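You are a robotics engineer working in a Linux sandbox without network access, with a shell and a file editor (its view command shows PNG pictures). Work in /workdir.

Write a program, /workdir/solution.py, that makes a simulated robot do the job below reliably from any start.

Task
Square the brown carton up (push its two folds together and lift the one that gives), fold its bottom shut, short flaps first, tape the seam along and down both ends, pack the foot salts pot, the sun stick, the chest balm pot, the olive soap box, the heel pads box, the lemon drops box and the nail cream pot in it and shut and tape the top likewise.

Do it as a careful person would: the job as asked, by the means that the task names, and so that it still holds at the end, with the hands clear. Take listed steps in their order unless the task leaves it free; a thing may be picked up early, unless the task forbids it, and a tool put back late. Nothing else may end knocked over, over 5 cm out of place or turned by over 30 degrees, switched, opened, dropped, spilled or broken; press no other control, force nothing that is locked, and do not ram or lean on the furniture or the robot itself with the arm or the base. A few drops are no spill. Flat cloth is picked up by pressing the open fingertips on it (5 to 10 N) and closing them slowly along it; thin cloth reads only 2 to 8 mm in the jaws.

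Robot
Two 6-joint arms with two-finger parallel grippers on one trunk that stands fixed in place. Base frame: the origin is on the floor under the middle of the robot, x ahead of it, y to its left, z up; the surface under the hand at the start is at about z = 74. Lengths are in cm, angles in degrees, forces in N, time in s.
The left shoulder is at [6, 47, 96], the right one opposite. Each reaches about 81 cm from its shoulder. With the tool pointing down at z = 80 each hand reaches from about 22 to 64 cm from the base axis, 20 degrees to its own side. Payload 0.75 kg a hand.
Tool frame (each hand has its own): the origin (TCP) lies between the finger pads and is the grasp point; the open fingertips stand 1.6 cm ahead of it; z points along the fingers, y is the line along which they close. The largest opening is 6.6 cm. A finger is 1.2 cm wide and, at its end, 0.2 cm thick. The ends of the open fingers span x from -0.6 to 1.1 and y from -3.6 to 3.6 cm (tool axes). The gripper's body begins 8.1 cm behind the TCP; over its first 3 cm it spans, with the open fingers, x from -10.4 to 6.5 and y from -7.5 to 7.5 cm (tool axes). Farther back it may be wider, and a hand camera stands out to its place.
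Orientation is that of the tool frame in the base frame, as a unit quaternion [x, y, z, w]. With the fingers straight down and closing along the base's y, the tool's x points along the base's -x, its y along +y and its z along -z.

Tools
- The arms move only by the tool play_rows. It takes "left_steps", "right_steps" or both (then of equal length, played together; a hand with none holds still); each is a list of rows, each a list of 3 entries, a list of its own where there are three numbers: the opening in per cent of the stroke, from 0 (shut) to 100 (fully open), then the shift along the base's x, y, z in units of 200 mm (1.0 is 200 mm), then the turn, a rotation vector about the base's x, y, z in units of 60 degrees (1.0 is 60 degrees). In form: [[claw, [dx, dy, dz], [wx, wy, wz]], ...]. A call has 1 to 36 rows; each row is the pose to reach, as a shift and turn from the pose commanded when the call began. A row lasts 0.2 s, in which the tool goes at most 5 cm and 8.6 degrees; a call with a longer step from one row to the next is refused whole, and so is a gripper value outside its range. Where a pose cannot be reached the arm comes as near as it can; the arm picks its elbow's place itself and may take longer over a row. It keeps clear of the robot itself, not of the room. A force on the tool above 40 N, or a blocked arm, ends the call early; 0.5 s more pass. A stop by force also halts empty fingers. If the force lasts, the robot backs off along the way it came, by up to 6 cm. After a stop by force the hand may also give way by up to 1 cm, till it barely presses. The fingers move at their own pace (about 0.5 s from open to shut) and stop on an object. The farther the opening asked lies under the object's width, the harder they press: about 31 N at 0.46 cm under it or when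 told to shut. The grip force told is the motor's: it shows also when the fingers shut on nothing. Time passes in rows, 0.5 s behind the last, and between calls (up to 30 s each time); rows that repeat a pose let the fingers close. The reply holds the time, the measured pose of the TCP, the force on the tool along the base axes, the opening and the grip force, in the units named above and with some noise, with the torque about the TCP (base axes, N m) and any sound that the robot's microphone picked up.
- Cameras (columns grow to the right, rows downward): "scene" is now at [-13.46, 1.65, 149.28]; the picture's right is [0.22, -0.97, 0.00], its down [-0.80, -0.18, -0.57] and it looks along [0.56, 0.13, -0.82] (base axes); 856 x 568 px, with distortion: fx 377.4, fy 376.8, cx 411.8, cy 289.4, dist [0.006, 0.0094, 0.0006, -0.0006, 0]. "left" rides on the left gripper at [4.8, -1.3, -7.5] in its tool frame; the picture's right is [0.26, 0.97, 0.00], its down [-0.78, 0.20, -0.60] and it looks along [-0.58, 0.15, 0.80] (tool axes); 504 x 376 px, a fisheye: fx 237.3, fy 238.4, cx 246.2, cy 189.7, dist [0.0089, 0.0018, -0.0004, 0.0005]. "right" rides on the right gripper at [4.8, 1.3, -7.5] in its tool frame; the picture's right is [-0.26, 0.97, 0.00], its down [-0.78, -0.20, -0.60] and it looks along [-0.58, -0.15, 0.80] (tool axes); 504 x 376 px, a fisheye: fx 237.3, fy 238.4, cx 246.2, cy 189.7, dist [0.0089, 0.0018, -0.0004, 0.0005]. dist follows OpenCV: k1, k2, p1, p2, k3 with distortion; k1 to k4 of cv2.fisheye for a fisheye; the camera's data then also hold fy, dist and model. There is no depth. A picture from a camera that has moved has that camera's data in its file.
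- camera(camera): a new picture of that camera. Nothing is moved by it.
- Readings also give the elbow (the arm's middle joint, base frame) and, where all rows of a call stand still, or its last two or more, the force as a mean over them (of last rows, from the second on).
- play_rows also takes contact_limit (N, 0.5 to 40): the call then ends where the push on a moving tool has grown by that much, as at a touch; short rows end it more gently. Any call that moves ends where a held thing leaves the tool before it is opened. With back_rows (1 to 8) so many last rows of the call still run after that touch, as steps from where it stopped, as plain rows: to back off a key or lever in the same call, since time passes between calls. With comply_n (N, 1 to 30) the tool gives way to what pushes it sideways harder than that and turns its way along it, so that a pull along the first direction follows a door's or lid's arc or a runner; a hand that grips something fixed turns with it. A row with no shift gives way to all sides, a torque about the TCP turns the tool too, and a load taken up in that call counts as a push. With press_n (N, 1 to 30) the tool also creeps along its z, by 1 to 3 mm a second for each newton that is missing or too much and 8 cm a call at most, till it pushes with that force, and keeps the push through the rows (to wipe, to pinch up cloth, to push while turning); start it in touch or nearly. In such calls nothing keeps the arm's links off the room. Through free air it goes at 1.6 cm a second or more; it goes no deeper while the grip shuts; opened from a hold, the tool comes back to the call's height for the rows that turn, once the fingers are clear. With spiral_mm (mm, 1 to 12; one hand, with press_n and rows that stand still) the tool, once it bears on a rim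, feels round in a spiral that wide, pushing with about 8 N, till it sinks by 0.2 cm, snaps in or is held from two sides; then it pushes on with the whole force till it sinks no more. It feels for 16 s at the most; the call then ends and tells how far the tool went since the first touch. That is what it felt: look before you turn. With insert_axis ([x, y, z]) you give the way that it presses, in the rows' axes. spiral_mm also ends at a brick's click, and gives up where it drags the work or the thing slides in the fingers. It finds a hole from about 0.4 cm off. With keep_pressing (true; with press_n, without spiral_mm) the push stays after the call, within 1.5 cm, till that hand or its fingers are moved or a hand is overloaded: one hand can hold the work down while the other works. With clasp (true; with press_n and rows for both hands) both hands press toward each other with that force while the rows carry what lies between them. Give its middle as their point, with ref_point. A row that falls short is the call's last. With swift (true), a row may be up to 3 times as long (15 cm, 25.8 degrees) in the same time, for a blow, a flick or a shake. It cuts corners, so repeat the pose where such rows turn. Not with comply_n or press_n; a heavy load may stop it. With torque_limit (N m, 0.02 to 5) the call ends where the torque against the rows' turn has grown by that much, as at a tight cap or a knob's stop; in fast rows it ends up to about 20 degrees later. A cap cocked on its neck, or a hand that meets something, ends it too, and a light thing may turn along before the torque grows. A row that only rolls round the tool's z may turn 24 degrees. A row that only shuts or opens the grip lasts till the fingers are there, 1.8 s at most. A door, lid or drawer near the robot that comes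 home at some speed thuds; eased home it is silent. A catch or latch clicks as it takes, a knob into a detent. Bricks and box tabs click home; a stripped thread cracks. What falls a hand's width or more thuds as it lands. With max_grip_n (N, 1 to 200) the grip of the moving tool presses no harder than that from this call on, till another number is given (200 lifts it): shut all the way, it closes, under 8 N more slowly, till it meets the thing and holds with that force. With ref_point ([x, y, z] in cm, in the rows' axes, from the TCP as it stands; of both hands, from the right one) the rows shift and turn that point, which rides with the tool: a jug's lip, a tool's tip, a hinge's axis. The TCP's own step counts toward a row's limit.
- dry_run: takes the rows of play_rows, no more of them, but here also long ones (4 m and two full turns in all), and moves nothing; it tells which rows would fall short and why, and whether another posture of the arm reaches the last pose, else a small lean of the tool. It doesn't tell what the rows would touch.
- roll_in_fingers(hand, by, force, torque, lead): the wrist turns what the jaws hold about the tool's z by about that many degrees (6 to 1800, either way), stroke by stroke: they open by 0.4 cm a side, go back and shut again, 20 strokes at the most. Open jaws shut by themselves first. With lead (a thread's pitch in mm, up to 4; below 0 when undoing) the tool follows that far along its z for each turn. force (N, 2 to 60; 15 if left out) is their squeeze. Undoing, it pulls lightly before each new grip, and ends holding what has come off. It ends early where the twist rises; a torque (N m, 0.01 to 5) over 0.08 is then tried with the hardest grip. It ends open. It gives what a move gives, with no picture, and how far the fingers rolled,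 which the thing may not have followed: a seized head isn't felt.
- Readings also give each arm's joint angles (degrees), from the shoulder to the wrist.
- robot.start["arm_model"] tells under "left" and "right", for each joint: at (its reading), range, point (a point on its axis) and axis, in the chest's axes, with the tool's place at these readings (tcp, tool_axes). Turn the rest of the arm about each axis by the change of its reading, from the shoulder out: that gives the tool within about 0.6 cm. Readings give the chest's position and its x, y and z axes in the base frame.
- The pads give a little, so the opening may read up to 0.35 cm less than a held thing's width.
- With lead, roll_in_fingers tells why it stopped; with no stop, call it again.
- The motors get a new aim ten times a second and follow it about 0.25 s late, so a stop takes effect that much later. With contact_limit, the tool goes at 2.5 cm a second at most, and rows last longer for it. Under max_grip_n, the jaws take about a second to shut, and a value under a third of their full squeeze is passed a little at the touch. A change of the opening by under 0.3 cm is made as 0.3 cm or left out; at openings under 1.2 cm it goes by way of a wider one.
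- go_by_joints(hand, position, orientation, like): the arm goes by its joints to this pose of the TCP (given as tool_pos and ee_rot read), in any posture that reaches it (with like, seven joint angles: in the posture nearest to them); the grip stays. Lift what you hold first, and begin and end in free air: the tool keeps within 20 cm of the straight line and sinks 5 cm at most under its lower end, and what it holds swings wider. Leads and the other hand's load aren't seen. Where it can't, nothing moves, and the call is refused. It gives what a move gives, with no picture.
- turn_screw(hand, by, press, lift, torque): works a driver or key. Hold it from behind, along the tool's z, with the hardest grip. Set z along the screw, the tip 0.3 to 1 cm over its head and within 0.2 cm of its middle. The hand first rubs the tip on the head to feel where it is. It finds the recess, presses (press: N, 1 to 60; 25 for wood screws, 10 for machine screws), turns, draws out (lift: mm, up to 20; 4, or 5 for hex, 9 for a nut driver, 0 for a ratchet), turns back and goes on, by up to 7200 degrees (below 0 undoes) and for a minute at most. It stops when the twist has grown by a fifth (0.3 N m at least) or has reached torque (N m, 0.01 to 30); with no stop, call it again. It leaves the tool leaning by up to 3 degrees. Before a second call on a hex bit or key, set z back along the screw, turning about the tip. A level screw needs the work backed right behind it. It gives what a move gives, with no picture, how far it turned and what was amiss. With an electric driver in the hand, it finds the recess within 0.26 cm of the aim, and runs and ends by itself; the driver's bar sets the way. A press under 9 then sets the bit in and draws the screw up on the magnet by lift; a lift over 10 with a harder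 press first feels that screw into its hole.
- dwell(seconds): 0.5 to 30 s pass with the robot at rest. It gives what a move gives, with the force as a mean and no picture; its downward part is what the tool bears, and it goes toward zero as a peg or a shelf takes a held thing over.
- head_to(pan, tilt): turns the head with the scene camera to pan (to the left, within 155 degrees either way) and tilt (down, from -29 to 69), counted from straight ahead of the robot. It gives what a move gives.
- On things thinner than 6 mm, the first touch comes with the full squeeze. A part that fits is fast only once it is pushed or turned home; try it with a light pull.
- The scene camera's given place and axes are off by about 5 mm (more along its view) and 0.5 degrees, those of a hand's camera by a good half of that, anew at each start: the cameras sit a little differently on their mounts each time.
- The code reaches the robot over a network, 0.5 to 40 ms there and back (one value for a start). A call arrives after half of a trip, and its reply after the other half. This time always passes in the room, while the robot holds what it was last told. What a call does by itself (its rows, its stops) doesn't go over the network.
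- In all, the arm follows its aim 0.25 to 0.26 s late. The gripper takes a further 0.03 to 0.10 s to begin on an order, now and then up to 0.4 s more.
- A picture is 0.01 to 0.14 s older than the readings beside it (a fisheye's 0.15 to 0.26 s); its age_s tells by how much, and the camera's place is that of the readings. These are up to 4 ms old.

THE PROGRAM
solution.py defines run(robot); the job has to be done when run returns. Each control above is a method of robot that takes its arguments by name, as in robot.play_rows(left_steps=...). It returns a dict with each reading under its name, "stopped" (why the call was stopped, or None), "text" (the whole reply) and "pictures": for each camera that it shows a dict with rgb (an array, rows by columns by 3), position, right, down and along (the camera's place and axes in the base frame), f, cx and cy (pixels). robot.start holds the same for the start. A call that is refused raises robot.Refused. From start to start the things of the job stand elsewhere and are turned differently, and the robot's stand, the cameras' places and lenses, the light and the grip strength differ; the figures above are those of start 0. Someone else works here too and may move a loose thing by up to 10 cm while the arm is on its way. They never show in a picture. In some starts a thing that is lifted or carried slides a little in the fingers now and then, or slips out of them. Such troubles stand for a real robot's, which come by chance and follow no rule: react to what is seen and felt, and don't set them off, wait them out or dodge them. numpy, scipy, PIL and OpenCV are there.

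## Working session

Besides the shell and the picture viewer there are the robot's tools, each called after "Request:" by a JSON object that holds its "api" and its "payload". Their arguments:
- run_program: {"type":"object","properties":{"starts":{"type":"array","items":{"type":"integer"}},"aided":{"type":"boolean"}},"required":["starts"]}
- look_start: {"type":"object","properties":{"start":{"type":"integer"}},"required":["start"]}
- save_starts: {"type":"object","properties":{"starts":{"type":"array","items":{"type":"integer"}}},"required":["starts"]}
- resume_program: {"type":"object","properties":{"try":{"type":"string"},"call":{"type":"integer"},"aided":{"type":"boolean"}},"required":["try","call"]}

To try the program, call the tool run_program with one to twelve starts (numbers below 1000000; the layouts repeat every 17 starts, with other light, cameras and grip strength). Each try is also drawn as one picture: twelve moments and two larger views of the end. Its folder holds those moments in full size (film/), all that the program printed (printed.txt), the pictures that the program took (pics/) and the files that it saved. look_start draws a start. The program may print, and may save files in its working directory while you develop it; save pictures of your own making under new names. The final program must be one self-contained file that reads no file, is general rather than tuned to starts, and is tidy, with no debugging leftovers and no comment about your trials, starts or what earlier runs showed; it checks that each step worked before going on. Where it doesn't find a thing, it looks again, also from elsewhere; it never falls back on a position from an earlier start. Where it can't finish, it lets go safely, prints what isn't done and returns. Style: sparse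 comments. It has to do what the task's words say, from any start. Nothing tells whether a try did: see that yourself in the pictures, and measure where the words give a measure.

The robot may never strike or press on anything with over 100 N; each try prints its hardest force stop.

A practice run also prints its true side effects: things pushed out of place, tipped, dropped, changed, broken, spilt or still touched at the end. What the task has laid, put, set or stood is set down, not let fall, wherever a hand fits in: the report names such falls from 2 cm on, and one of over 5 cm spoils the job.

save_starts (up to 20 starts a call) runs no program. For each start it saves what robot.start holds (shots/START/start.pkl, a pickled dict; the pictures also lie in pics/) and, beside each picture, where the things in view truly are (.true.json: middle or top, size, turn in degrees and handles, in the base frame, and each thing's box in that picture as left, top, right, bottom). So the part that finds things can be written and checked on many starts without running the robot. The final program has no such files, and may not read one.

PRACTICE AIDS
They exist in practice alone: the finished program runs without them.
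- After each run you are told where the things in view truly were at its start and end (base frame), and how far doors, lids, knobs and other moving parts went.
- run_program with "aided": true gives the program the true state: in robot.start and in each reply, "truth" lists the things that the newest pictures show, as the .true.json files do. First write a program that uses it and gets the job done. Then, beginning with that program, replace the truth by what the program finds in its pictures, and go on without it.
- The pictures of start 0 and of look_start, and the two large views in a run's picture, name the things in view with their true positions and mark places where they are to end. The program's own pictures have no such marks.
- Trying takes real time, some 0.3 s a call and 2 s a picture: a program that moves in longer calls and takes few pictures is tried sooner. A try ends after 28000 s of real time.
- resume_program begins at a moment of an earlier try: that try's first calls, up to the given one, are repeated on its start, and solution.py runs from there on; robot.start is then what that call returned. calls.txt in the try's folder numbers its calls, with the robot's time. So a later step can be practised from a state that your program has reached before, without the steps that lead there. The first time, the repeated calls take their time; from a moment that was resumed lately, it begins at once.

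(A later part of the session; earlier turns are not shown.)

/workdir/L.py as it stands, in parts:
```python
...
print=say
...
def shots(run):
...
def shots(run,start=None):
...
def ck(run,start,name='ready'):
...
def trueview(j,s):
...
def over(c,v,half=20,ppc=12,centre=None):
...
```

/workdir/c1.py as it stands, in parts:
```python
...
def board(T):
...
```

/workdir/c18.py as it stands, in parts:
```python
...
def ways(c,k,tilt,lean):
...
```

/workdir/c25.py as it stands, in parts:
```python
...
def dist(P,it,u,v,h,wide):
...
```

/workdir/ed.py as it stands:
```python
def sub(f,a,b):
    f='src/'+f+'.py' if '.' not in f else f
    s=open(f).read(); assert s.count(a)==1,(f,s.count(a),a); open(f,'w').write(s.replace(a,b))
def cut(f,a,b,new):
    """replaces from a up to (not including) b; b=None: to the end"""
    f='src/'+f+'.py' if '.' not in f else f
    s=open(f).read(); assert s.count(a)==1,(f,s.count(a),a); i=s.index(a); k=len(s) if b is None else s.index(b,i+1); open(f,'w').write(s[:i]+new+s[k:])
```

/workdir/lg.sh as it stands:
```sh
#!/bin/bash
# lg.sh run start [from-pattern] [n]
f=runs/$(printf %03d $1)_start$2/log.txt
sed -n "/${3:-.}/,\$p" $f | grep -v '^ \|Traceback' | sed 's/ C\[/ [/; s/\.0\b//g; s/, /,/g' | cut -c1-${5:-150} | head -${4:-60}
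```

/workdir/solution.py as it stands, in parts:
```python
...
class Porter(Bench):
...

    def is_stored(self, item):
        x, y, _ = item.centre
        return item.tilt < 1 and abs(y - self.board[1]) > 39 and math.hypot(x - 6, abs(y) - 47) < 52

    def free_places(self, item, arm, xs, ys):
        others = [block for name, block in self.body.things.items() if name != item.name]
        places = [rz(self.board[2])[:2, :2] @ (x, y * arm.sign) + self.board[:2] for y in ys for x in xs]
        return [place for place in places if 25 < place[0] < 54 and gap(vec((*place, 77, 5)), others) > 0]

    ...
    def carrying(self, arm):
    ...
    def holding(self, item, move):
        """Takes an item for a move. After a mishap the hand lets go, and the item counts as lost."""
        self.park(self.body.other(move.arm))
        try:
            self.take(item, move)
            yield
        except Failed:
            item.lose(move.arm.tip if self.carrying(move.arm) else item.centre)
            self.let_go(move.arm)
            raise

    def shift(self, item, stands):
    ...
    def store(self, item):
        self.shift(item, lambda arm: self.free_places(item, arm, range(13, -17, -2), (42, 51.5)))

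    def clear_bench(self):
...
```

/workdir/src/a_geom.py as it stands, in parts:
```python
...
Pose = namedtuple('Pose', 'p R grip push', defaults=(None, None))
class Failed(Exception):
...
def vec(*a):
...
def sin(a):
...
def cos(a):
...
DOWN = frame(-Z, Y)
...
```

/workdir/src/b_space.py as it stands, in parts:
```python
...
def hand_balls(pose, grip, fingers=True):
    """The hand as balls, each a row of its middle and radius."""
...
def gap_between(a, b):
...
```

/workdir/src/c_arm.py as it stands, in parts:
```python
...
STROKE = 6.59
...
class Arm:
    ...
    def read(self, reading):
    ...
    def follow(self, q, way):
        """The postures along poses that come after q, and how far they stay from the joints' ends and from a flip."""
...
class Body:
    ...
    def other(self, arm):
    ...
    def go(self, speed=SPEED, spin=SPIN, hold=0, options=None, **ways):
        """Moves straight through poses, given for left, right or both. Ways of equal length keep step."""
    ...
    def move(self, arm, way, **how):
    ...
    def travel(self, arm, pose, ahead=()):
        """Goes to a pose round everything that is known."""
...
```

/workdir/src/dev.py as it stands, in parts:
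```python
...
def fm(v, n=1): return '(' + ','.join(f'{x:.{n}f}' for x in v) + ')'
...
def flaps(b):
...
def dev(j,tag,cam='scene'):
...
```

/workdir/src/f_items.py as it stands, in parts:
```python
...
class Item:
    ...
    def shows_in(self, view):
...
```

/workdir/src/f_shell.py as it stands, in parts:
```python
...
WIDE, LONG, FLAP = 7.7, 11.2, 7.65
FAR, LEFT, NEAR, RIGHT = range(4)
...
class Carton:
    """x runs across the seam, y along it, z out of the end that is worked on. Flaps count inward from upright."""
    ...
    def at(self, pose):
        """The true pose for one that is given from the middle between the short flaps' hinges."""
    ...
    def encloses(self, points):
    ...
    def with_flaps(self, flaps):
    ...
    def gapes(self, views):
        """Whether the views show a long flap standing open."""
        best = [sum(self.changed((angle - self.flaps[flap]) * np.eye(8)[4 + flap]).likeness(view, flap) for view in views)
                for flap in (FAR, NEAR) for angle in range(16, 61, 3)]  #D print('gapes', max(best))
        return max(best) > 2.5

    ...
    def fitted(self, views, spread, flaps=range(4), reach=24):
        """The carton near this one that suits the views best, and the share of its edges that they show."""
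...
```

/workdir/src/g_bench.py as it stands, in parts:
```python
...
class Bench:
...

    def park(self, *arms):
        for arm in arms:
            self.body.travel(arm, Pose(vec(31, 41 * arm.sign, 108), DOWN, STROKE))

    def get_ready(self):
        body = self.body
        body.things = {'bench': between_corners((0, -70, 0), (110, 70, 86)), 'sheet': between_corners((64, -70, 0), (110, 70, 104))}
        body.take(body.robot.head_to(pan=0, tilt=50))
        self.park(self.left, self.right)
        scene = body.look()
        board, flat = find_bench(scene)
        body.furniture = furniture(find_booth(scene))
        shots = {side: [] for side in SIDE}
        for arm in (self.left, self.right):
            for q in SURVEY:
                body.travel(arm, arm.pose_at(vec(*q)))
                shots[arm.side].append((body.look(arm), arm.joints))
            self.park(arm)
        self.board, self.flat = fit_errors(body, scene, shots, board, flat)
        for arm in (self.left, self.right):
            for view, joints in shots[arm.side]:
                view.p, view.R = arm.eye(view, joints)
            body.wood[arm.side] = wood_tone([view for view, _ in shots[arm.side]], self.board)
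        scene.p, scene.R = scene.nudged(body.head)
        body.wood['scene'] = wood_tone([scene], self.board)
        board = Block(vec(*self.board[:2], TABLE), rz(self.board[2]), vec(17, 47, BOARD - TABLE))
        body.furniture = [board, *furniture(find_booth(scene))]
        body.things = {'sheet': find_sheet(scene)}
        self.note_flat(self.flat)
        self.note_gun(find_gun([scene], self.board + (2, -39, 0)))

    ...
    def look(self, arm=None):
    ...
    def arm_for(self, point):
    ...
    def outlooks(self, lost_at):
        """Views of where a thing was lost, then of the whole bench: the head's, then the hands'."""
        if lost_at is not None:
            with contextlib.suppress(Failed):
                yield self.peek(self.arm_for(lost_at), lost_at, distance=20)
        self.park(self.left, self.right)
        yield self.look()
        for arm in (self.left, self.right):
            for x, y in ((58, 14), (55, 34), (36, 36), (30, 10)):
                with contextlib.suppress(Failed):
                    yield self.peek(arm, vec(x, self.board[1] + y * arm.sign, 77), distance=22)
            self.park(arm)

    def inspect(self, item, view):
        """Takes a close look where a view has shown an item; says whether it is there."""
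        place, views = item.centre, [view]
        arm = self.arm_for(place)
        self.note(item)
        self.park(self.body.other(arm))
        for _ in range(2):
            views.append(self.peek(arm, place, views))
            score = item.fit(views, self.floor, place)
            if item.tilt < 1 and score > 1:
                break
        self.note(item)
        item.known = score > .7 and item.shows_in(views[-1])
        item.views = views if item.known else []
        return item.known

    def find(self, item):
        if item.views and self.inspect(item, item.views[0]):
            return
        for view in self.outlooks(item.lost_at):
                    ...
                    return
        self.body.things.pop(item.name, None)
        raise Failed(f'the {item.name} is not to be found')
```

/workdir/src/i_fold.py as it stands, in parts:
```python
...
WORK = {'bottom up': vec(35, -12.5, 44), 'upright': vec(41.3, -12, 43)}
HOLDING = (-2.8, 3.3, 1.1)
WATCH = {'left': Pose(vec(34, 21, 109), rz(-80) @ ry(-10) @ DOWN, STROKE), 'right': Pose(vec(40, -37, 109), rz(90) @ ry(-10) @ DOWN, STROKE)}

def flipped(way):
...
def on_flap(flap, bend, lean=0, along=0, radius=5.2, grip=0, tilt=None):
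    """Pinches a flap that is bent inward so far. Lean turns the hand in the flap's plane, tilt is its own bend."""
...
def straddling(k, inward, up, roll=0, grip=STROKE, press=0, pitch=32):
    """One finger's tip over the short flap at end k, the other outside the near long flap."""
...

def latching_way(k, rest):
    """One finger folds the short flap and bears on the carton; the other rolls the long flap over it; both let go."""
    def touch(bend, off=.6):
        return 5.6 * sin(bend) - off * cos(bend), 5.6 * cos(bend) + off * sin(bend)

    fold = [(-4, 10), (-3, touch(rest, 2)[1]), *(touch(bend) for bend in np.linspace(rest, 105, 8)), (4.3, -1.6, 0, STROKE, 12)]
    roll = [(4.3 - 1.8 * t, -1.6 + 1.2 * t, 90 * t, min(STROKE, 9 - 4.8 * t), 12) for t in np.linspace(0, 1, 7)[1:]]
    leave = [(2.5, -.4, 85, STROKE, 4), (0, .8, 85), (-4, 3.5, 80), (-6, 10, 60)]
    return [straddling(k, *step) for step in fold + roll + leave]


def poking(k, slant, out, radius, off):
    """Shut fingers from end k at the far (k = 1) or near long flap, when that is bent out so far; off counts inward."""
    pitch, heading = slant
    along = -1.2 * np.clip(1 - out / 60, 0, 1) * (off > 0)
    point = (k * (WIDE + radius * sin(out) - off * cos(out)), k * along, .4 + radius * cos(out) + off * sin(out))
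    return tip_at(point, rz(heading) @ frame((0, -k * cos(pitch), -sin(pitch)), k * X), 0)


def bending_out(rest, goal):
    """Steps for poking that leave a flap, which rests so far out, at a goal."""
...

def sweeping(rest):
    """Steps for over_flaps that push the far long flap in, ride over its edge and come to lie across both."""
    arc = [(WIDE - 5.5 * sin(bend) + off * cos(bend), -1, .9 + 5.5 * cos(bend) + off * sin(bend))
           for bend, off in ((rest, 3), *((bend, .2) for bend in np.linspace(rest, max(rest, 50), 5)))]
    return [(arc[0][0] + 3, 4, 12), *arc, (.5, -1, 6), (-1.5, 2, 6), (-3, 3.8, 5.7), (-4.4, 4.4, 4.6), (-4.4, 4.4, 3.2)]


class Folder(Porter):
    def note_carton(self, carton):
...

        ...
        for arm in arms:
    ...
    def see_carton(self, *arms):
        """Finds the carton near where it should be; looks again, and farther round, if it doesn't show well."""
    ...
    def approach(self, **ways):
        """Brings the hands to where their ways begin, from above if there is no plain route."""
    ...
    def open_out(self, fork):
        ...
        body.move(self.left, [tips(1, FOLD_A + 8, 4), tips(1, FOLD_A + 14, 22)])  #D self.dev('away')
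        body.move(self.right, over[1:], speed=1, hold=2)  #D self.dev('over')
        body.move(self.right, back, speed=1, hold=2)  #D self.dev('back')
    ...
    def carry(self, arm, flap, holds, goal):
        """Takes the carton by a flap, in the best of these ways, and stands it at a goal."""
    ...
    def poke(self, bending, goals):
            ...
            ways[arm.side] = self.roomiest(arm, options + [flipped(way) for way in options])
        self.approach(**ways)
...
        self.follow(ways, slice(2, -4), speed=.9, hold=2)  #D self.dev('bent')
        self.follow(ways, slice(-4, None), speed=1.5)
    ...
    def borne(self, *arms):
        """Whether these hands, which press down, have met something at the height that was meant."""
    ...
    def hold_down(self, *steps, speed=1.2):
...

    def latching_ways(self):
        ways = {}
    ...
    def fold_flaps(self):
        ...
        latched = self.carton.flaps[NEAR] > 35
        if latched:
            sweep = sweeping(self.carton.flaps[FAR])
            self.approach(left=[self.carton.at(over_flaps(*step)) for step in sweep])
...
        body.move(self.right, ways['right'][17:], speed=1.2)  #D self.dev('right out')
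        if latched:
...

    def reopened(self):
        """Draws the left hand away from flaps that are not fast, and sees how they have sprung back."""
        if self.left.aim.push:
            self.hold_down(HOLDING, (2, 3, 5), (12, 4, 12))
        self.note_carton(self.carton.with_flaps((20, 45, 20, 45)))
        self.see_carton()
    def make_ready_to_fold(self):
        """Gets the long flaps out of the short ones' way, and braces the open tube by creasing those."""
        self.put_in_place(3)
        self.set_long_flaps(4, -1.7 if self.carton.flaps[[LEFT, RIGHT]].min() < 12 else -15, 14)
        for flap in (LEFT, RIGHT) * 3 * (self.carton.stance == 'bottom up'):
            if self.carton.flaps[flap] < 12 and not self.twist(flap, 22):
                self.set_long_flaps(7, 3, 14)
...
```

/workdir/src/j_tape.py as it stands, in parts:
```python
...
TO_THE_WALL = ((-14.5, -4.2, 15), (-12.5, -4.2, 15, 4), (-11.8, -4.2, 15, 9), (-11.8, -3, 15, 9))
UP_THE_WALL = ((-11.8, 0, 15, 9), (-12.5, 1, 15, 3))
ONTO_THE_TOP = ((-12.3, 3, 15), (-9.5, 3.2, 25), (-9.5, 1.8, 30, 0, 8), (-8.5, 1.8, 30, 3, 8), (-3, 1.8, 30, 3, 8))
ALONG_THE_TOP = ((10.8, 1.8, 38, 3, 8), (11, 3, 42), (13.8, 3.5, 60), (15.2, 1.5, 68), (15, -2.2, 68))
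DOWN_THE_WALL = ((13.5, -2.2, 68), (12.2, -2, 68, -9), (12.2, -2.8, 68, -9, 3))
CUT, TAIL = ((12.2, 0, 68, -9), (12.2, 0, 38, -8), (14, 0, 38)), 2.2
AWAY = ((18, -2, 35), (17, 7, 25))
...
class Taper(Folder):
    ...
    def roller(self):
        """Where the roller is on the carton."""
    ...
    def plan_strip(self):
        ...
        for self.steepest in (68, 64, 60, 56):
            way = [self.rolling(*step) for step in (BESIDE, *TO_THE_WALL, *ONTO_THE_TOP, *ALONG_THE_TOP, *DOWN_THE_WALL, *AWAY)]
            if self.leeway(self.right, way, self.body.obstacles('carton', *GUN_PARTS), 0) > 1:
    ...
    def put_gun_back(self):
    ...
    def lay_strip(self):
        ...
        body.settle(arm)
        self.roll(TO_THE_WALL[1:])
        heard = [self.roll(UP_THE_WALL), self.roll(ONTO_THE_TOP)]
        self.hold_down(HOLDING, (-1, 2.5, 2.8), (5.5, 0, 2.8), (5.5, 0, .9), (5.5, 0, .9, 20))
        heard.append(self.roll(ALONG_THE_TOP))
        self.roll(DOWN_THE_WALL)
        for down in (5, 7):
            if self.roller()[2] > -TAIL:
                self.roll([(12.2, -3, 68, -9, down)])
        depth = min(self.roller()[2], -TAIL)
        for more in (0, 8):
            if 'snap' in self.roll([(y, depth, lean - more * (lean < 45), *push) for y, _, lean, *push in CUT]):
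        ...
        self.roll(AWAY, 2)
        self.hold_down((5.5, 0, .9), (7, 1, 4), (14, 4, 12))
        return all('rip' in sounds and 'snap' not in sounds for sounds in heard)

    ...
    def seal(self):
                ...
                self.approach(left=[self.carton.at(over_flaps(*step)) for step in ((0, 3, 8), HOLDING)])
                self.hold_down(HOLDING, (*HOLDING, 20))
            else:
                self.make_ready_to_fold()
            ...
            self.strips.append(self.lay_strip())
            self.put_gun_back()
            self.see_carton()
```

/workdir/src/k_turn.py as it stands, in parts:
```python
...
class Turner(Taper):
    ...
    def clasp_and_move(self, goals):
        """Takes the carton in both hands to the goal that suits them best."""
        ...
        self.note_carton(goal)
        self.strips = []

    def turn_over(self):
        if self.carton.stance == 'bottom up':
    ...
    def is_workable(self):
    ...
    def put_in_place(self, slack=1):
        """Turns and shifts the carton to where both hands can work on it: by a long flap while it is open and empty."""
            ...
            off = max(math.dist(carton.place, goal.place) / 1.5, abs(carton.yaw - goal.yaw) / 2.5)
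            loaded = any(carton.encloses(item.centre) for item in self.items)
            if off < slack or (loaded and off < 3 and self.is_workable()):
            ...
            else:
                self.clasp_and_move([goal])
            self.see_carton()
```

```bash
cd /workdir; cat > /tmp/e.py <<'EOF'
from ed import *
# bench
cut('g_bench',"    def park(self","    def get_ready",'''    def park(self, *arms):
        def to_its_side(arm):
            self.body.travel(arm, Pose(vec(31, 41 * arm.sign, 108), DOWN, STROKE))

        for arm in arms:
            try:
                to_its_side(arm)
            except Failed:
                to_its_side(self.body.other(arm))
                to_its_side(arm)

''')
sub('g_bench',"""        if lost_at is not None:
""","""        if lost_at is not None:
            self.park(self.body.other(self.arm_for(lost_at)))
""")
sub('g_bench',"item.shows_in(views[-1])","any(item.shows_in(view) for view in views[1:])")
sub('g_bench',"""    def find(self, item):
""","""    def find(self, item):
        likeliest = self.body.things.get(item.name)
""")
sub('g_bench',"""        self.body.things.pop(item.name, None)
""","""        self.body.things.pop(item.name, None)
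        if likeliest:
            self.body.things[item.name] = likeliest
""")
# storage
cut('h_goods',"    def is_stored","    def free_places",'''    def is_stored(self, item):
        x, y, _ = item.centre
        aside = abs(y - self.board[1]) > 39 or (y - self.board[1] > 33 and abs(x - self.board[0]) > 9.5)
        return item.tilt < 1 and aside and math.hypot(x - 6, abs(y) - 47) < 52

''')
sub('h_goods',"""        self.shift(item, lambda arm: self.free_places(item, arm, range(13, -17, -2), (42, 51.5)))
""","""        self.shift(item, lambda arm: self.free_places(item, arm, range(13, -17, -2), (42, 51.5)) +
                   self.free_places(item, arm, (13, 11, -11, -13), (34.5,)))
""")
# folding
cut('i_fold',"def latching_way(k, rest):","def poking(",'''def latching_way(k, rest):
    """One finger folds the short flap and bears on the carton; the other rolls the long flap over it; both let go.

    A short flap that is down already lies under the long one, so the finger comes to it from the end."""
    def touch(bend, off=.6):
        return 5.6 * sin(bend) - off * cos(bend), 5.6 * cos(bend) + off * sin(bend), 0

    if rest > DOWN_ALREADY:
        fold = [(-6, 10, 45), *np.linspace((-4, 3.5, 45), (0, 1, 45), 5), *np.linspace((1, 1, 45), (3.4, .6, 45), 4)]
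    else:
        fold = [(-4, 10, 0), (-3, touch(rest, 2)[1], 0), *(touch(bend) for bend in np.linspace(rest, 105, 8))]
    roll = [(4.3 - 1.8 * t, -1.6 + 1.2 * t, 90 * t, min(STROKE, 9 - 4.8 * t), 12) for t in np.linspace(fold[0][2] / 90, 1, 7)]
    leave = [(2.5, -.4, 85, STROKE, 4), (0, .8, 85), (-4, 3.5, 80), (-6, 10, 60)]
    return [straddling(k, *step) for step in fold + roll + leave]


''')
sub('i_fold',"HOLDING = (-2.8, 3.3, 1.1)\n","ACROSS, HOLDING = ((-2.5, 3, 6), (-3.3, 3.6, 5.5), (-3.3, 3.6, 3.2)), (-2.8, 3.3, 1.1)\nDOWN_ALREADY = 74\n")
cut('i_fold',"def sweeping(rest):","class Folder",'''def sweeping(rest):
    """Steps for over_flaps that push the far long flap in, close to where the right hand bears, and ride over its edge."""
    arc = [(WIDE - 5.5 * sin(bend) + off * cos(bend), -4, .9 + 5.5 * cos(bend) + off * sin(bend))
           for bend, off in ((rest, 3), *((bend, .2) for bend in np.linspace(rest, max(rest, 50), 5)))]
    return [(arc[0][0] + 3, 2, 12), *arc, (.5, -4, 6), (-.5, 0, 6.2)]


''')
sub('i_fold',"""            latched = self.hold_down(*sweep[1:])  #D self.dev('across')
""","""            self.hold_down(*sweep[1:])  #D self.dev('swept')
            self.note_carton(self.carton.with_flaps((52, 88, 62, 95)).fitted([self.look(), self.look(self.left)], (2, 2, 6, 2, 6, 0, 6, 0))[0])  #D print('refit', fm(self.carton.numbers))
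            latched = self.hold_down(*ACROSS)  #D self.dev('across')
""")
sub('i_fold',"""        if latched:
            latched = self.hold_down(HOLDING, (*HOLDING, 20), speed=1) and self.borne(self.left)  #D self.dev('down')
        if latched:
            self.note_carton(self.carton.with_flaps((90,) * 4))
        return latched
""","""        return latched and self.press_shut()
""")
sub('i_fold',"    def latching_ways(self):",'''    def press_shut(self):
        """Lowers the fingers that lie across the long flaps. Where an edge catches on them, they ease off and slide."""
        for slide in (None, -1.2, .8):
            if slide:
                self.hold_down((HOLDING[0] + slide, HOLDING[1], 4.2), (HOLDING[0] + slide, HOLDING[1], 1.6))
            lowered = self.hold_down(HOLDING, speed=1) and self.hold_down((*HOLDING, 8))  #D self.dev('lowered')
            if lowered and self.borne(self.left) and self.hold_down((*HOLDING, 20)):
                self.note_carton(self.carton.with_flaps((90,) * 4))  #D self.dev('down')
                return True
        return False

    def latching_ways(self):''')
sub('i_fold',"""        if self.left.aim.push:
            self.hold_down(HOLDING, (2, 3, 5), (12, 4, 12))
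""","""        if math.dist(self.left.tip, self.carton.top) < 9:
            self.hold_down((-2.5, 3, 4), (2, 3, 6), (12, 4, 12))
""")
sub('i_fold',"""        self.put_in_place(3)
""","""        self.put_in_place(3)
        if self.carton.flaps[[LEFT, RIGHT]].min() > DOWN_ALREADY and self.carton.flaps[[FAR, NEAR]].max() > 12:
            return
""")
sub('i_fold',"""        self.approach(**ways)
        self.follow(ways, slice(1, 2), speed=1.5)  #D self.dev('in')
""","""        if min(gap_between(hand_balls(a, 0), hand_balls(b, 0)) for a, b in zip(*ways.values())) < .8:
            raise Failed('the hands would meet between the long flaps')
        self.approach(**ways)
        self.follow(ways, slice(1, 2), speed=1.5)  #D self.dev('in')
""")
sub('i_fold',"    along = -1.2 * np.clip(1 - out / 60, 0, 1) * (off > 0)\n","    along = np.interp(out, (-30, -5, 60), (2.5, -1.2, 0)) * (off > 0)\n")
sub('i_fold',"body.move(self.right, over[1:], speed=1, hold=2)","body.move(self.right, over[1:], speed=.7, hold=2)")
# placing
cut('k_turn',"            loaded = any(","            else:\n                self.clasp_and_move([goal])",'''            by_a_flap = abs(carton.flaps[NEAR]) < 35 and carton.flaps[[LEFT, RIGHT]].min() < DOWN_ALREADY and \\
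                not any(carton.encloses(item.centre) for item in self.items)
            if off < (slack if by_a_flap else 1) or (not by_a_flap and off < 4 and self.is_workable()):
                return
            if by_a_flap:
                holds = [on_flap(NEAR, carton.flaps[NEAR], lean, radius=3.3) for lean in (0, -25, 25)]
                self.carry(self.right, NEAR, [(hold, 0) for hold in holds + flipped(holds)], goal)
''')
sub('k_turn',"""        self.strips = []

    def turn_over""","""        if goal.stance != start.stance:
            self.strips = []

    def turn_over""")
# taping
cut('j_tape',"ALONG_THE_TOP =","CUT, TAIL",'''ALONG_THE_TOP = ((7, 1.7, 36, 3, 8), (12.6, 1.5, 48, 3, 8))
ROUND_THE_EDGE = ((13.5, 2.6, 54), (15, 1.5, 66), (14.6, -1.6, 68))
DOWN_THE_WALL = ((13.5, -1.1, 68), (12.2, -.9, 68, -9), (12.2, -2.4, 68, -9, 3))
''')
sub('j_tape',"*ALONG_THE_TOP, *DOWN_THE_WALL","*ALONG_THE_TOP, *ROUND_THE_EDGE, *DOWN_THE_WALL")
cut('j_tape',"        self.roll(TO_THE_WALL[1:])","        for down in (5, 7):",'''        self.roll(TO_THE_WALL[1:])
        heard = [self.roll(UP_THE_WALL), self.roll(ONTO_THE_TOP)]
        if 'rip' not in heard[1]:
            return False
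        self.hold_down(HOLDING, (-1, 2.5, 2.8), (5.5, 0, 2.8), (5.5, 0, .9), (5.5, 0, .9, 20))
        heard.append(self.roll(ALONG_THE_TOP))
        self.roll(ROUND_THE_EDGE)
        trailing = np.clip(self.roller()[2] - ROUND_THE_EDGE[-1][1], -1, 1.5)
        heard.append(self.roll([(y, z - trailing, *rest) for y, z, *rest in DOWN_THE_WALL]))
''')
sub('j_tape',"""                self.roll([(12.2, -3, 68, -9, down)])""","""                self.roll([(12.2, -2.6 - trailing, 68, -9, down)])""")
sub('j_tape',"""                self.hold_down(HOLDING, (*HOLDING, 20))
            else:""","""                self.press_shut()
            else:""")
sub('f_shell',"max(best) > 2.5","max(best) > 1.5")
sub('j_tape',"""            self.put_gun_back()
            self.see_carton()""","""            self.put_gun_back()
            self.lift_off()
            self.see_carton()""")
sub('j_tape',"""        self.hold_down((5.5, 0, .9), (7, 1, 4), (14, 4, 12))
""","")
cut('i_fold',"    def reopened(self):","        self.note_carton(self.carton.with_flaps((20, 45",'''    def lift_off(self):
        """Draws the left hand away, if it lies on the long flaps."""
        x, y, z = (self.left.tip - self.carton.top) @ self.carton.R
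        if math.hypot(x, y, z) < 9:
            self.hold_down((x, y, z + .5), (x + 1.5, y, max(z, 1) + 3), (14, 4, 12))

    def reopened(self):
        """Lets go of flaps that are not fast, and sees how they have sprung back."""
        self.lift_off()
''')
EOF
python /tmp/e.py; grep -n "loaded" src/*.py; cat > c51.py <<'EOF'
from L import *
for st in range(1,7):
    j=ck(102,st,'s4'); S=shots(102,st); log=open(f'runs/102_start{st}/log.txt').read().splitlines()
    for i,l in enumerate(log):
        if ' across ' in l:
            n=int(l.split()[0]); prev=[x for x in log[:i] if ' seen ' in x][-1]; num=eval(prev.split()[2])
            c=Carton('bottom up' if '87.' in l.split('C[')[1] else 'upright',*num[:4],(58,88,62,95)); v=trueview(j,[s for s in S if s[0]==n][0])
            f,sc=c.fitted([v],(2,2,6,2,6,0,6,0)); print(st,n,fm(f.numbers),f'{sc:.0f} turn {f.yaw-c.yaw:.1f} true',float(l.split()[-2][1:])-float(prev.split()[-2][1:]))
for rest in (-49,-30,-24,-10,0):
    c=Carton('upright',41,-12,43)
    W=[[c.at(poking(k,(55,-30),*s)) for s in bending_out(rest,4)] for k in (1,-1)]
    print(rest,[round(gap_between(hand_balls(a,0),hand_balls(b,0)),1) for a,b in zip(*W)][:6])
EOF
OMP_NUM_THREADS=1 python c51.py
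```

```text
1 348 (33.8,-14.2,52.4,2.5,58.9,88.0,59.7,95.0) 41 turn 10.3 true 10.0
1 423 (34.2,-13.7,43.9,2.8,63.0,88.0,62.1,95.0) 38 turn 3.8 true 2.0
1 826 (41.8,-12.0,45.3,-1.1,59.5,88.0,60.2,95.0) 34 turn 0.1 true 1.0
2 357 (34.1,-13.6,47.9,2.8,60.4,88.0,60.1,95.0) 44 turn 7.0 true 6.0
2 764 (41.2,-11.9,46.2,0.1,60.1,88.0,61.4,95.0) 34 turn 0.0 true 0.0
3 402 (34.0,-13.7,52.7,2.5,59.9,88.0,63.7,95.0) 48 turn 11.4 true 11.0
3 578 (34.8,-13.1,44.0,3.0,60.3,88.0,61.0,95.0) 45 turn 3.0 true 2.0
3 1007 (41.8,-11.4,44.9,-1.2,57.9,88.0,62.2,95.0) 34 turn -0.5 true 0.0
3 1085 (41.6,-12.6,43.8,-0.7,60.0,88.0,60.7,95.0) 36 turn 0.1 true 0.0
4 348 (35.1,-13.2,46.5,2.0,58.8,88.0,60.3,95.0) 46 turn 5.6 true 6.0
4 861 (42.1,-12.1,47.5,-0.2,59.8,88.0,61.5,95.0) 35 turn 0.1 true 0.0
4 916 (42.6,-12.9,44.6,0.3,60.2,88.0,61.4,95.0) 35 turn 0.3 true 0.0
5 405 (34.2,-13.6,48.7,1.0,62.0,88.0,59.1,95.0) 46 turn 9.3 true 9.0
5 503 (33.7,-13.9,45.5,0.6,62.5,88.0,65.2,95.0) 41 turn 3.7 true 3.0
5 923 (41.4,-11.8,46.3,-0.4,60.2,88.0,58.8,95.0) 35 turn 0.4 true 0.0
6 625 (34.8,-14.0,50.0,1.8,60.1,88.0,62.3,95.0) 46 turn 7.4 true 7.0
6 1094 (41.9,-11.4,46.7,-0.2,60.8,88.0,61.8,95.0) 35 turn 0.3 true -1.0
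-49 [np.float64(1.4), np.float64(1.9), np.float64(4.0), np.float64(5.2), np.float64(6.3), np.float64(7.4)]
-30 [np.float64(0.7), np.float64(3.0), np.float64(6.2), np.float64(6.5), np.float64(7.5), np.float64(9.0)]
-24 [np.float64(-0.4), np.float64(2.6), np.float64(6.4), np.float64(7.1), np.float64(8.1), np.float64(9.5)]
-10 [np.float64(1.8), np.float64(3.7), np.float64(8.3), np.float64(9.1), np.float64(9.9), np.float64(10.7)]
0 [np.float64(5.3), np.float64(5.7), np.float64(10.2), np.float64(10.6), np.float64(11.1), np.float64(11.5)]
```

```bash
cd /workdir; cat > /tmp/e.py <<'EOF'
from ed import *
sub('i_fold',"    along = np.interp(out, (-30, -5, 60), (2.5, -1.2, 0)) * (off > 0)\n","    along = (np.interp(out, (-30, -5, 60), (2.5, -1.2, 0)) + .6 * max(0, radius - 7)) * (off > 0)\n")
sub('h_goods',"move.arm.tip if self.carrying(move.arm) else item.centre","move.arm.tip if len(move.arm.holds) else item.centre")
EOF
python /tmp/e.py; UNTIL=5 python mk2.py 102 3 c476
```

```text
resume 102_start3 476
```

Request:
{"api": "resume_program", "payload": {"try": "102_start3", "call": 476, "aided": true}}

```text
start 3: the program ran to its end; ended at 906 s after 118 calls; force stops 0; side effects: none; picture: runs/103_start3/film.png
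truly, at the start (base frame, cm): foot salts pot middle [63.8, 16.5, 77.7], turned -75.0 degrees; brown carton inside top [36.1, 1.3, 82.7], turned -88.0 degrees; sun stick middle [45.9, -31.3, 78.8], turned -70.0 degrees; chest balm pot middle [45.6, 22.1, 77.0], turned -33.0 degrees; olive soap box middle [37.2, 29.0, 78.6], turned -160.0 degrees; heel pads box middle [58.2, -21.8, 78.4], turned 118.0 degrees; lemon drops box middle [31.8, -27.7, 77.9], turned 34.0 degrees; nail cream pot middle [31.4, 22.3, 77.4], turned 12.0 degrees; brown carton back bottom flap middle [32.2, -13.8, 76.0], turned to 0.0 degrees (shut 90.0, open 0.0); brown carton back wall middle [41.1, -13.5, 76.0], turned to 178.0 degrees (shut 90.0, open 0.0); packing board middle [40.8, -6.1, 74.4], turned -88.0 degrees; brown carton front bottom flap middle [31.7, 1.2, 75.1], turned to 0.0 degrees (shut 90.0, open 0.0); brown carton back top flap middle [50.0, -13.3, 76.0], turned to 0.0 degrees (shut 90.0, open 0.0); brown carton left bottom flap middle [32.0, 4.7, 75.7], turned to 0.0 degrees (shut 90.0, open 0.0); brown carton left wall middle [40.5, 4.9, 75.7], turned to 2.0 degrees (shut 90.0, open 0.0); brown carton front top flap middle [49.5, 1.7, 75.1], turned to 0.0 degrees (shut 90.0, open 0.0)
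truly, at the end (base frame, cm): brown carton middle [28.8, -16.8, 87.5], turned -49.0 degrees; brown carton inside top [34.6, -11.8, 92.0], turned -49.0 degrees; sun stick middle [45.9, -57.4, 77.9], turned -174.0 degrees; chest balm pot middle [44.5, 36.1, 77.0], turned 56.0 degrees; olive soap box middle [36.4, 35.8, 78.6], turned 0.0 degrees; heel pads box middle [53.6, -57.0, 77.5], turned 0.0 degrees; lemon drops box middle [37.5, -57.7, 77.0], turned 0.0 degrees; nail cream pot middle [28.3, 35.5, 77.4], turned 133.0 degrees; brown carton left bottom flap middle [29.8, -6.2, 92.2], turned to 90.0 degrees (shut 90.0, open 0.0); brown carton right bottom flap middle [39.5, -17.4, 92.2], turned to 90.0 degrees (shut 90.0, open 0.0); brown carton left wall middle [27.4, -3.3, 87.5], turned to 89.6 degrees (shut 90.0, open 0.0); brown carton right wall middle [41.9, -20.3, 87.5], turned to 89.6 degrees (shut 90.0, open 0.0); brown carton back bottom flap middle [37.6, -9.3, 92.6], turned to 90.3 degrees (shut 90.0, open 0.0); brown carton front bottom flap middle [31.7, -14.3, 92.6], turned to 90.2 degrees (shut 90.0, open 0.0); brown carton back wall middle [40.5, -6.8, 87.5], turned to 90.4 degrees (shut 90.0, open 0.0); brown carton left top flap middle [27.4, -3.3, 79.1], turned to -0.0 degrees (shut 90.0, open 0.0)
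truly, parts that move: brown carton back bottom flap turns from 90 (shut) to 0 (open) degrees: 0 at the start, -1.5 to 90.3 on the way, 90.3 at the end; brown carton back wall turns from 90 (shut) to 0 (open) degrees: 178 at the start, 45 to 178 on the way, 90.4 at the end; brown carton front bottom flap turns from 90 (shut) to 0 (open) degrees: 0 at the start, -2.4 to 90.3 on the way, 90.2 at the end; brown carton back top flap turns from 90 (shut) to 0 (open) degrees: 0 at the start, 0 to 3.2 on the way, 0.8 at the end; brown carton left bottom flap turns from 90 (shut) to 0 (open) degrees: 0 at the start, 0 to 111.9 on the way, 90 at the end; brown carton left wall turns from 90 (shut) to 0 (open) degrees: 2 at the start, 2 to 135 on the way, 89.6 at the end; brown carton front top flap turns from 90 (shut) to 0 (open) degrees: 0 at the start, -2.7 to 3.5 on the way, 1.1 at the end; brown carton left top flap turns from 90 (shut) to 0 (open) degrees: 0 at the start, 0 to 0 on the way, -0 at the end
stage 5 call 594 cpu 7
```

```bash
cd /workdir; sed -i "s/| sed 's\/ C/| sed 's\/np.float64(\\\\([-0-9]*.[0-9]\\\\)[0-9]*)\/\\\\1\/g; s\/ C/" lg.sh; cat lg.sh | tail -1; ./lg.sh 103 3 . 60 170
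```

```text
sed -n "/${3:-.}/,\$p" $f | grep -v '^ \|Traceback' | sed 's/np.float64(\([-0-9]*.[0-9]\)[0-9]*)/\1/g; s/ C\[/ [/; s/\.0\b//g; s/, /,/g' | cut -c1-${5:-150} | head -${4:-60}
== folding and taping its bottom
clasped -0.40708985099801254
485 clasp l(-0.2,-0.5,0.6)o6.6 r(0.2,0.1,0.2)o6.6 a=89 lb=86 rb=88 [30.9,-21.5,87.6] y-33 t90
487 rolled l(-0.3,-0.6,0.7)o6.6 r(0.2,0.1,-0.1)o6.6 a=88 lb=87 rb=88 [29.7,-18.5,89] y-43 t89
489 down l(-0.1,-0.2,-0.1)o6.6 r(0.1,0.1,0)o6.6 a=88 lb=87 rb=88 [29.7,-18.2,90.6] y-44 t91
491 free l(0.2,0,-0.2)o6.6 r(0,0,-0.2)o6.6 a=88 bb=50 fb=31 lb=87 rb=88 [29.7,-18.3,87.5] y-46 t90
498 seen (35.2,-12.9,44.2,1.9,48.5,89,32.4,89.8) 102 | a=88 bb=50 fb=31 lb=87 rb=88 [29.7,-18.3,87.5] y-46 t90
507 arc l(-0.2,0.1,0.8)o6.5 r(0.6,-0.2,1.3)o6.3 a=89 bb=50 fb=31 lb=99 rb=103 [29.4,-16.6,87.5] y-50 t90
509 roll l(0.4,0.2,-0.2)o4.1 r(-0.2,0.4,0.4)o4.4 a=90 bb=50 fb=55 lb=99 rb=100 [28.8,-17,87.5] y-50 t90
511 left out l(-0.2,0.1,0.1)o6.6 r(-0.1,0.4,0.3)o4.1 a=90 bb=50 fb=56 ft=4 lb=88 rb=100 [28.8,-17,87.6] y-49 t90
517 seen (34.7,-11.9,41.2,0.6,49.7,89.1,56.1,90) 81 | a=90 bb=50 fb=56 ft=3 lb=88 rb=100 [28.8,-17,87.6] y-49 t90
523 swept l(0.1,0,0.1)o0 r(-0.1,0.5,0.3)o4.1 a=90 bb=50 fb=56 lb=88 rb=100 [28.9,-17,87.5] y-50 t90
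refit (34.7,-11.9,41.2,0,51.1,88,61,95)
527 across l(0,-0.2,1.6)o0 r(-0.1,0.4,0.3)o4.1 a=90 bb=59 fb=58 lb=88 rb=100 [28.9,-17,87.5] y-50 t90
529 right out l(0.1,-0.2,1.5)o0 r(-0.1,0.1,-0.1)o6.6 a=90 bb=60 fb=59 lb=88 rb=88 [28.9,-17,87.5] y-50 t90
532 lowered l(0.3,0.3,-0.1)o0 r(-0,0.2,-0)o6.6 a=90 bb=88 fb=88 lb=90 rb=90 [28.8,-16.9,87.7] y-49 t90
534 down l(0.3,0.4,-0.4)o0 r(-0.1,0.1,0.1)o6.6 a=90 bb=90 fb=90 lb=90 rb=90 [28.9,-16.9,87.6] y-49 t90
538 seen (34.8,-11.9,40.8,-0.8,90,90,90,90) 71 | a=90 bb=90 fb=90 lb=90 rb=90 [28.9,-16.9,87.6] y-49 t90
gapes -1.0948040149516902
gun [ 43.43 -44.81   0.82] [ 42.98 -45.    -0.1 ]
550 ready read(-0.1,-17.4,0.6) true(-0.3,-17.4,-0.6) lean6 side-2 droop38 box(-0,0) bb=90 fb=90 lb=90
hold [-1.11  0.07  0.59] [-0.    1.49  0.26]
steepest 68
555 (-14.5,-4.2,15) read(0.2,-14.4,-4.1) true(0,-14.4,-4.3) lean15 side1 droop39 box(-0,0) bb=90 fb=90 lb=90
557 (-11.8,-3,15,9) read(0.2,-10,-3.3) true(-0.4,-12.9,-3.4) lean19 side-2 droop37 box(-0.1,0.1) bb=90 fb=90 lb=90 rip
559 (-12.5,1,15,3) read(-0.1,-11.6,1) true(-0.6,-12.6,0.6) lean16 side-1 droop37 box(-0.1,0.1) bb=90 fb=90 lb=90 rip
561 (-3,1.8,30,3,8) read(-0.1,-2.3,1.9) true(-0.6,-3.6,1.8) lean33 side-1 droop37 box(-0.1,0.1) bb=90 fb=90 lb=90 rip rip
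564 (12.6,1.5,48,3,8) read(-0.9,15.7,-0.6) true(-1.5,15.4,-1.3) lean41 side-2 droop37 box(-0.1,0.1) bb=90 fb=90 lb=90 rip rip rip rip
566 (14.6,-1.6,68) read(0.4,14.9,-0.3) true(-0.3,14.3,-0.8) lean66 side-0 droop37 box(-0,0.1) bb=90 fb=90 lb=90
568 (12.2,-3.6,68,-9,3) read(0.3,12.6,-2.7) true(-0.1,12.5,-4) lean65 side0 droop38 box(-0.1,0.1) bb=90 fb=90 lb=90 rip
570 (14,-2.6,38) read(-0,14.1,-1.7) true(-0.6,14.8,-2.9) lean34 side-0 droop37 box(-0.1,0.1) bb=90 fb=90 lb=90 snap
572 (17,7,25) read(-0.1,16.8,7.3) true(-0.4,17.2,6.4) lean23 side0 droop38 box(-0.1,0.1) bb=90 fb=90 lb=90
574 (-18,1,8) read(-0.2,-17.7,1) true(-0.5,-17.4,0.6) lean7 side-1 droop38 box(-0.1,0.1) bb=90 fb=90 lb=90
587 seen (34.6,-11.7,40.5,0.1,90,90,90,90) 93 | a=90 bb=90 fb=90 lb=90 rb=90 [28.8,-16.8,87.5] y-49 t90
[False,True] [1 1 1 1 1 1 1 1 1 1 1 1 1]
```

```bash
cd /workdir; ls; ls runs | tail -12; wc -l src/*.py; cat mk2.py; cat mk3.py; cat lg.sh
```

```text
L.py
c1.py
c10.py
c11.py
c12.py
c13.py
c14.py
c15.py
c16.py
c17.py
c18.py
c19.py
c2.py
c20.py
c21.py
c22.py
c23.py
c24.py
c25.py
c26.py
c27.py
c28.py
c29.py
c3.py
c30.py
c31.py
c32.py
c33.py
c34.py
c35.py
c36.py
c37.py
c38.py
c39.py
c4.py
c40.py
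c41.py
c42.py
c43.py
c44.py
c45.py
c46.py
c47.py
c48.py
c49.py
c5.py
c50.py
c51.py
c6.py
c7.py
c8.py
c9.py
cal62.pkl
cal62b.pkl
e2.py
e_wall.py
ed.py
fake.py
flapset.pkl
lg.sh
lib0.py
mk2.py
mk3.py
mont.py
old
pics
runs
shots
solution.py
src
start0
t1.py
tools.py
v
097_start0
098_start0
099_start0
100_start0
101_start0
102_start1
102_start2
102_start3
102_start4
102_start5
102_start6
103_start3
    91 src/a_geom.py
   174 src/b_space.py
   323 src/c_arm.py
    87 src/d_fit.py
   126 src/dev.py
   141 src/e_calib.py
   224 src/f_items.py
   156 src/f_shell.py
   156 src/g_bench.py
   220 src/h_goods.py
   350 src/i_fold.py
   195 src/j_tape.py
   100 src/k_turn.py
    50 src/l_pack.py
    46 src/m_job.py
  2439 total
import sys,glob,pickle,base64,zlib
# mk2.py [run start checkpoint]: solution.py = src/[a-y]_*.py + dev.py + e2.py
src=''.join(open(f).read() for f in sorted(glob.glob('src/[a-y]_*.py')))
import os,re
src=re.sub(r'(?m)^( *)#D ',r'\1',src).replace('  #D ','; ')
st='STATE=None\nCALL0=0\nFROM=None\n'
if len(sys.argv)>3:
    run=glob.glob(f'runs/{sys.argv[1].zfill(3)}_start{sys.argv[2]}')[0]; raw=open(f'{run}/ck_{sys.argv[3]}.pkl','rb').read(); n=pickle.loads(raw)[0]
    st=f'STATE={base64.b64encode(zlib.compress(raw))!r}\nCALL0={n}\nFROM={sys.argv[3]!r}\n'; print('resume',run[5:],n)
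open('solution.py','w').write(src+open('src/dev.py').read()+st+f"UNTIL={os.environ.get('UNTIL',99)}\n"+open('e2.py').read())
# the final solution.py: src/[a-y]_*.py without the fragments marked #D
import glob,re
src=''.join(open(f).read() for f in sorted(glob.glob('src/[a-y]_*.py')))
src=re.sub(r'(?m)^ *#D .*\n','',src); src=re.sub(r'  #D .*','',src); src=re.sub(r'\n{4,}','\n\n\n',src)
open('solution.py','w').write(src); compile(src,'s','exec')
#!/bin/bash
# lg.sh run start [from-pattern] [n]
f=runs/$(printf %03d $1)_start$2/log.txt
sed -n "/${3:-.}/,\$p" $f | grep -v '^ \|Traceback' | sed 's/np.float64(\([-0-9]*.[0-9]\)[0-9]*)/\1/g; s/ C\[/ [/; s/\.0\b//g; s/, /,/g' | cut -c1-${5:-150} | head -${4:-60}
```

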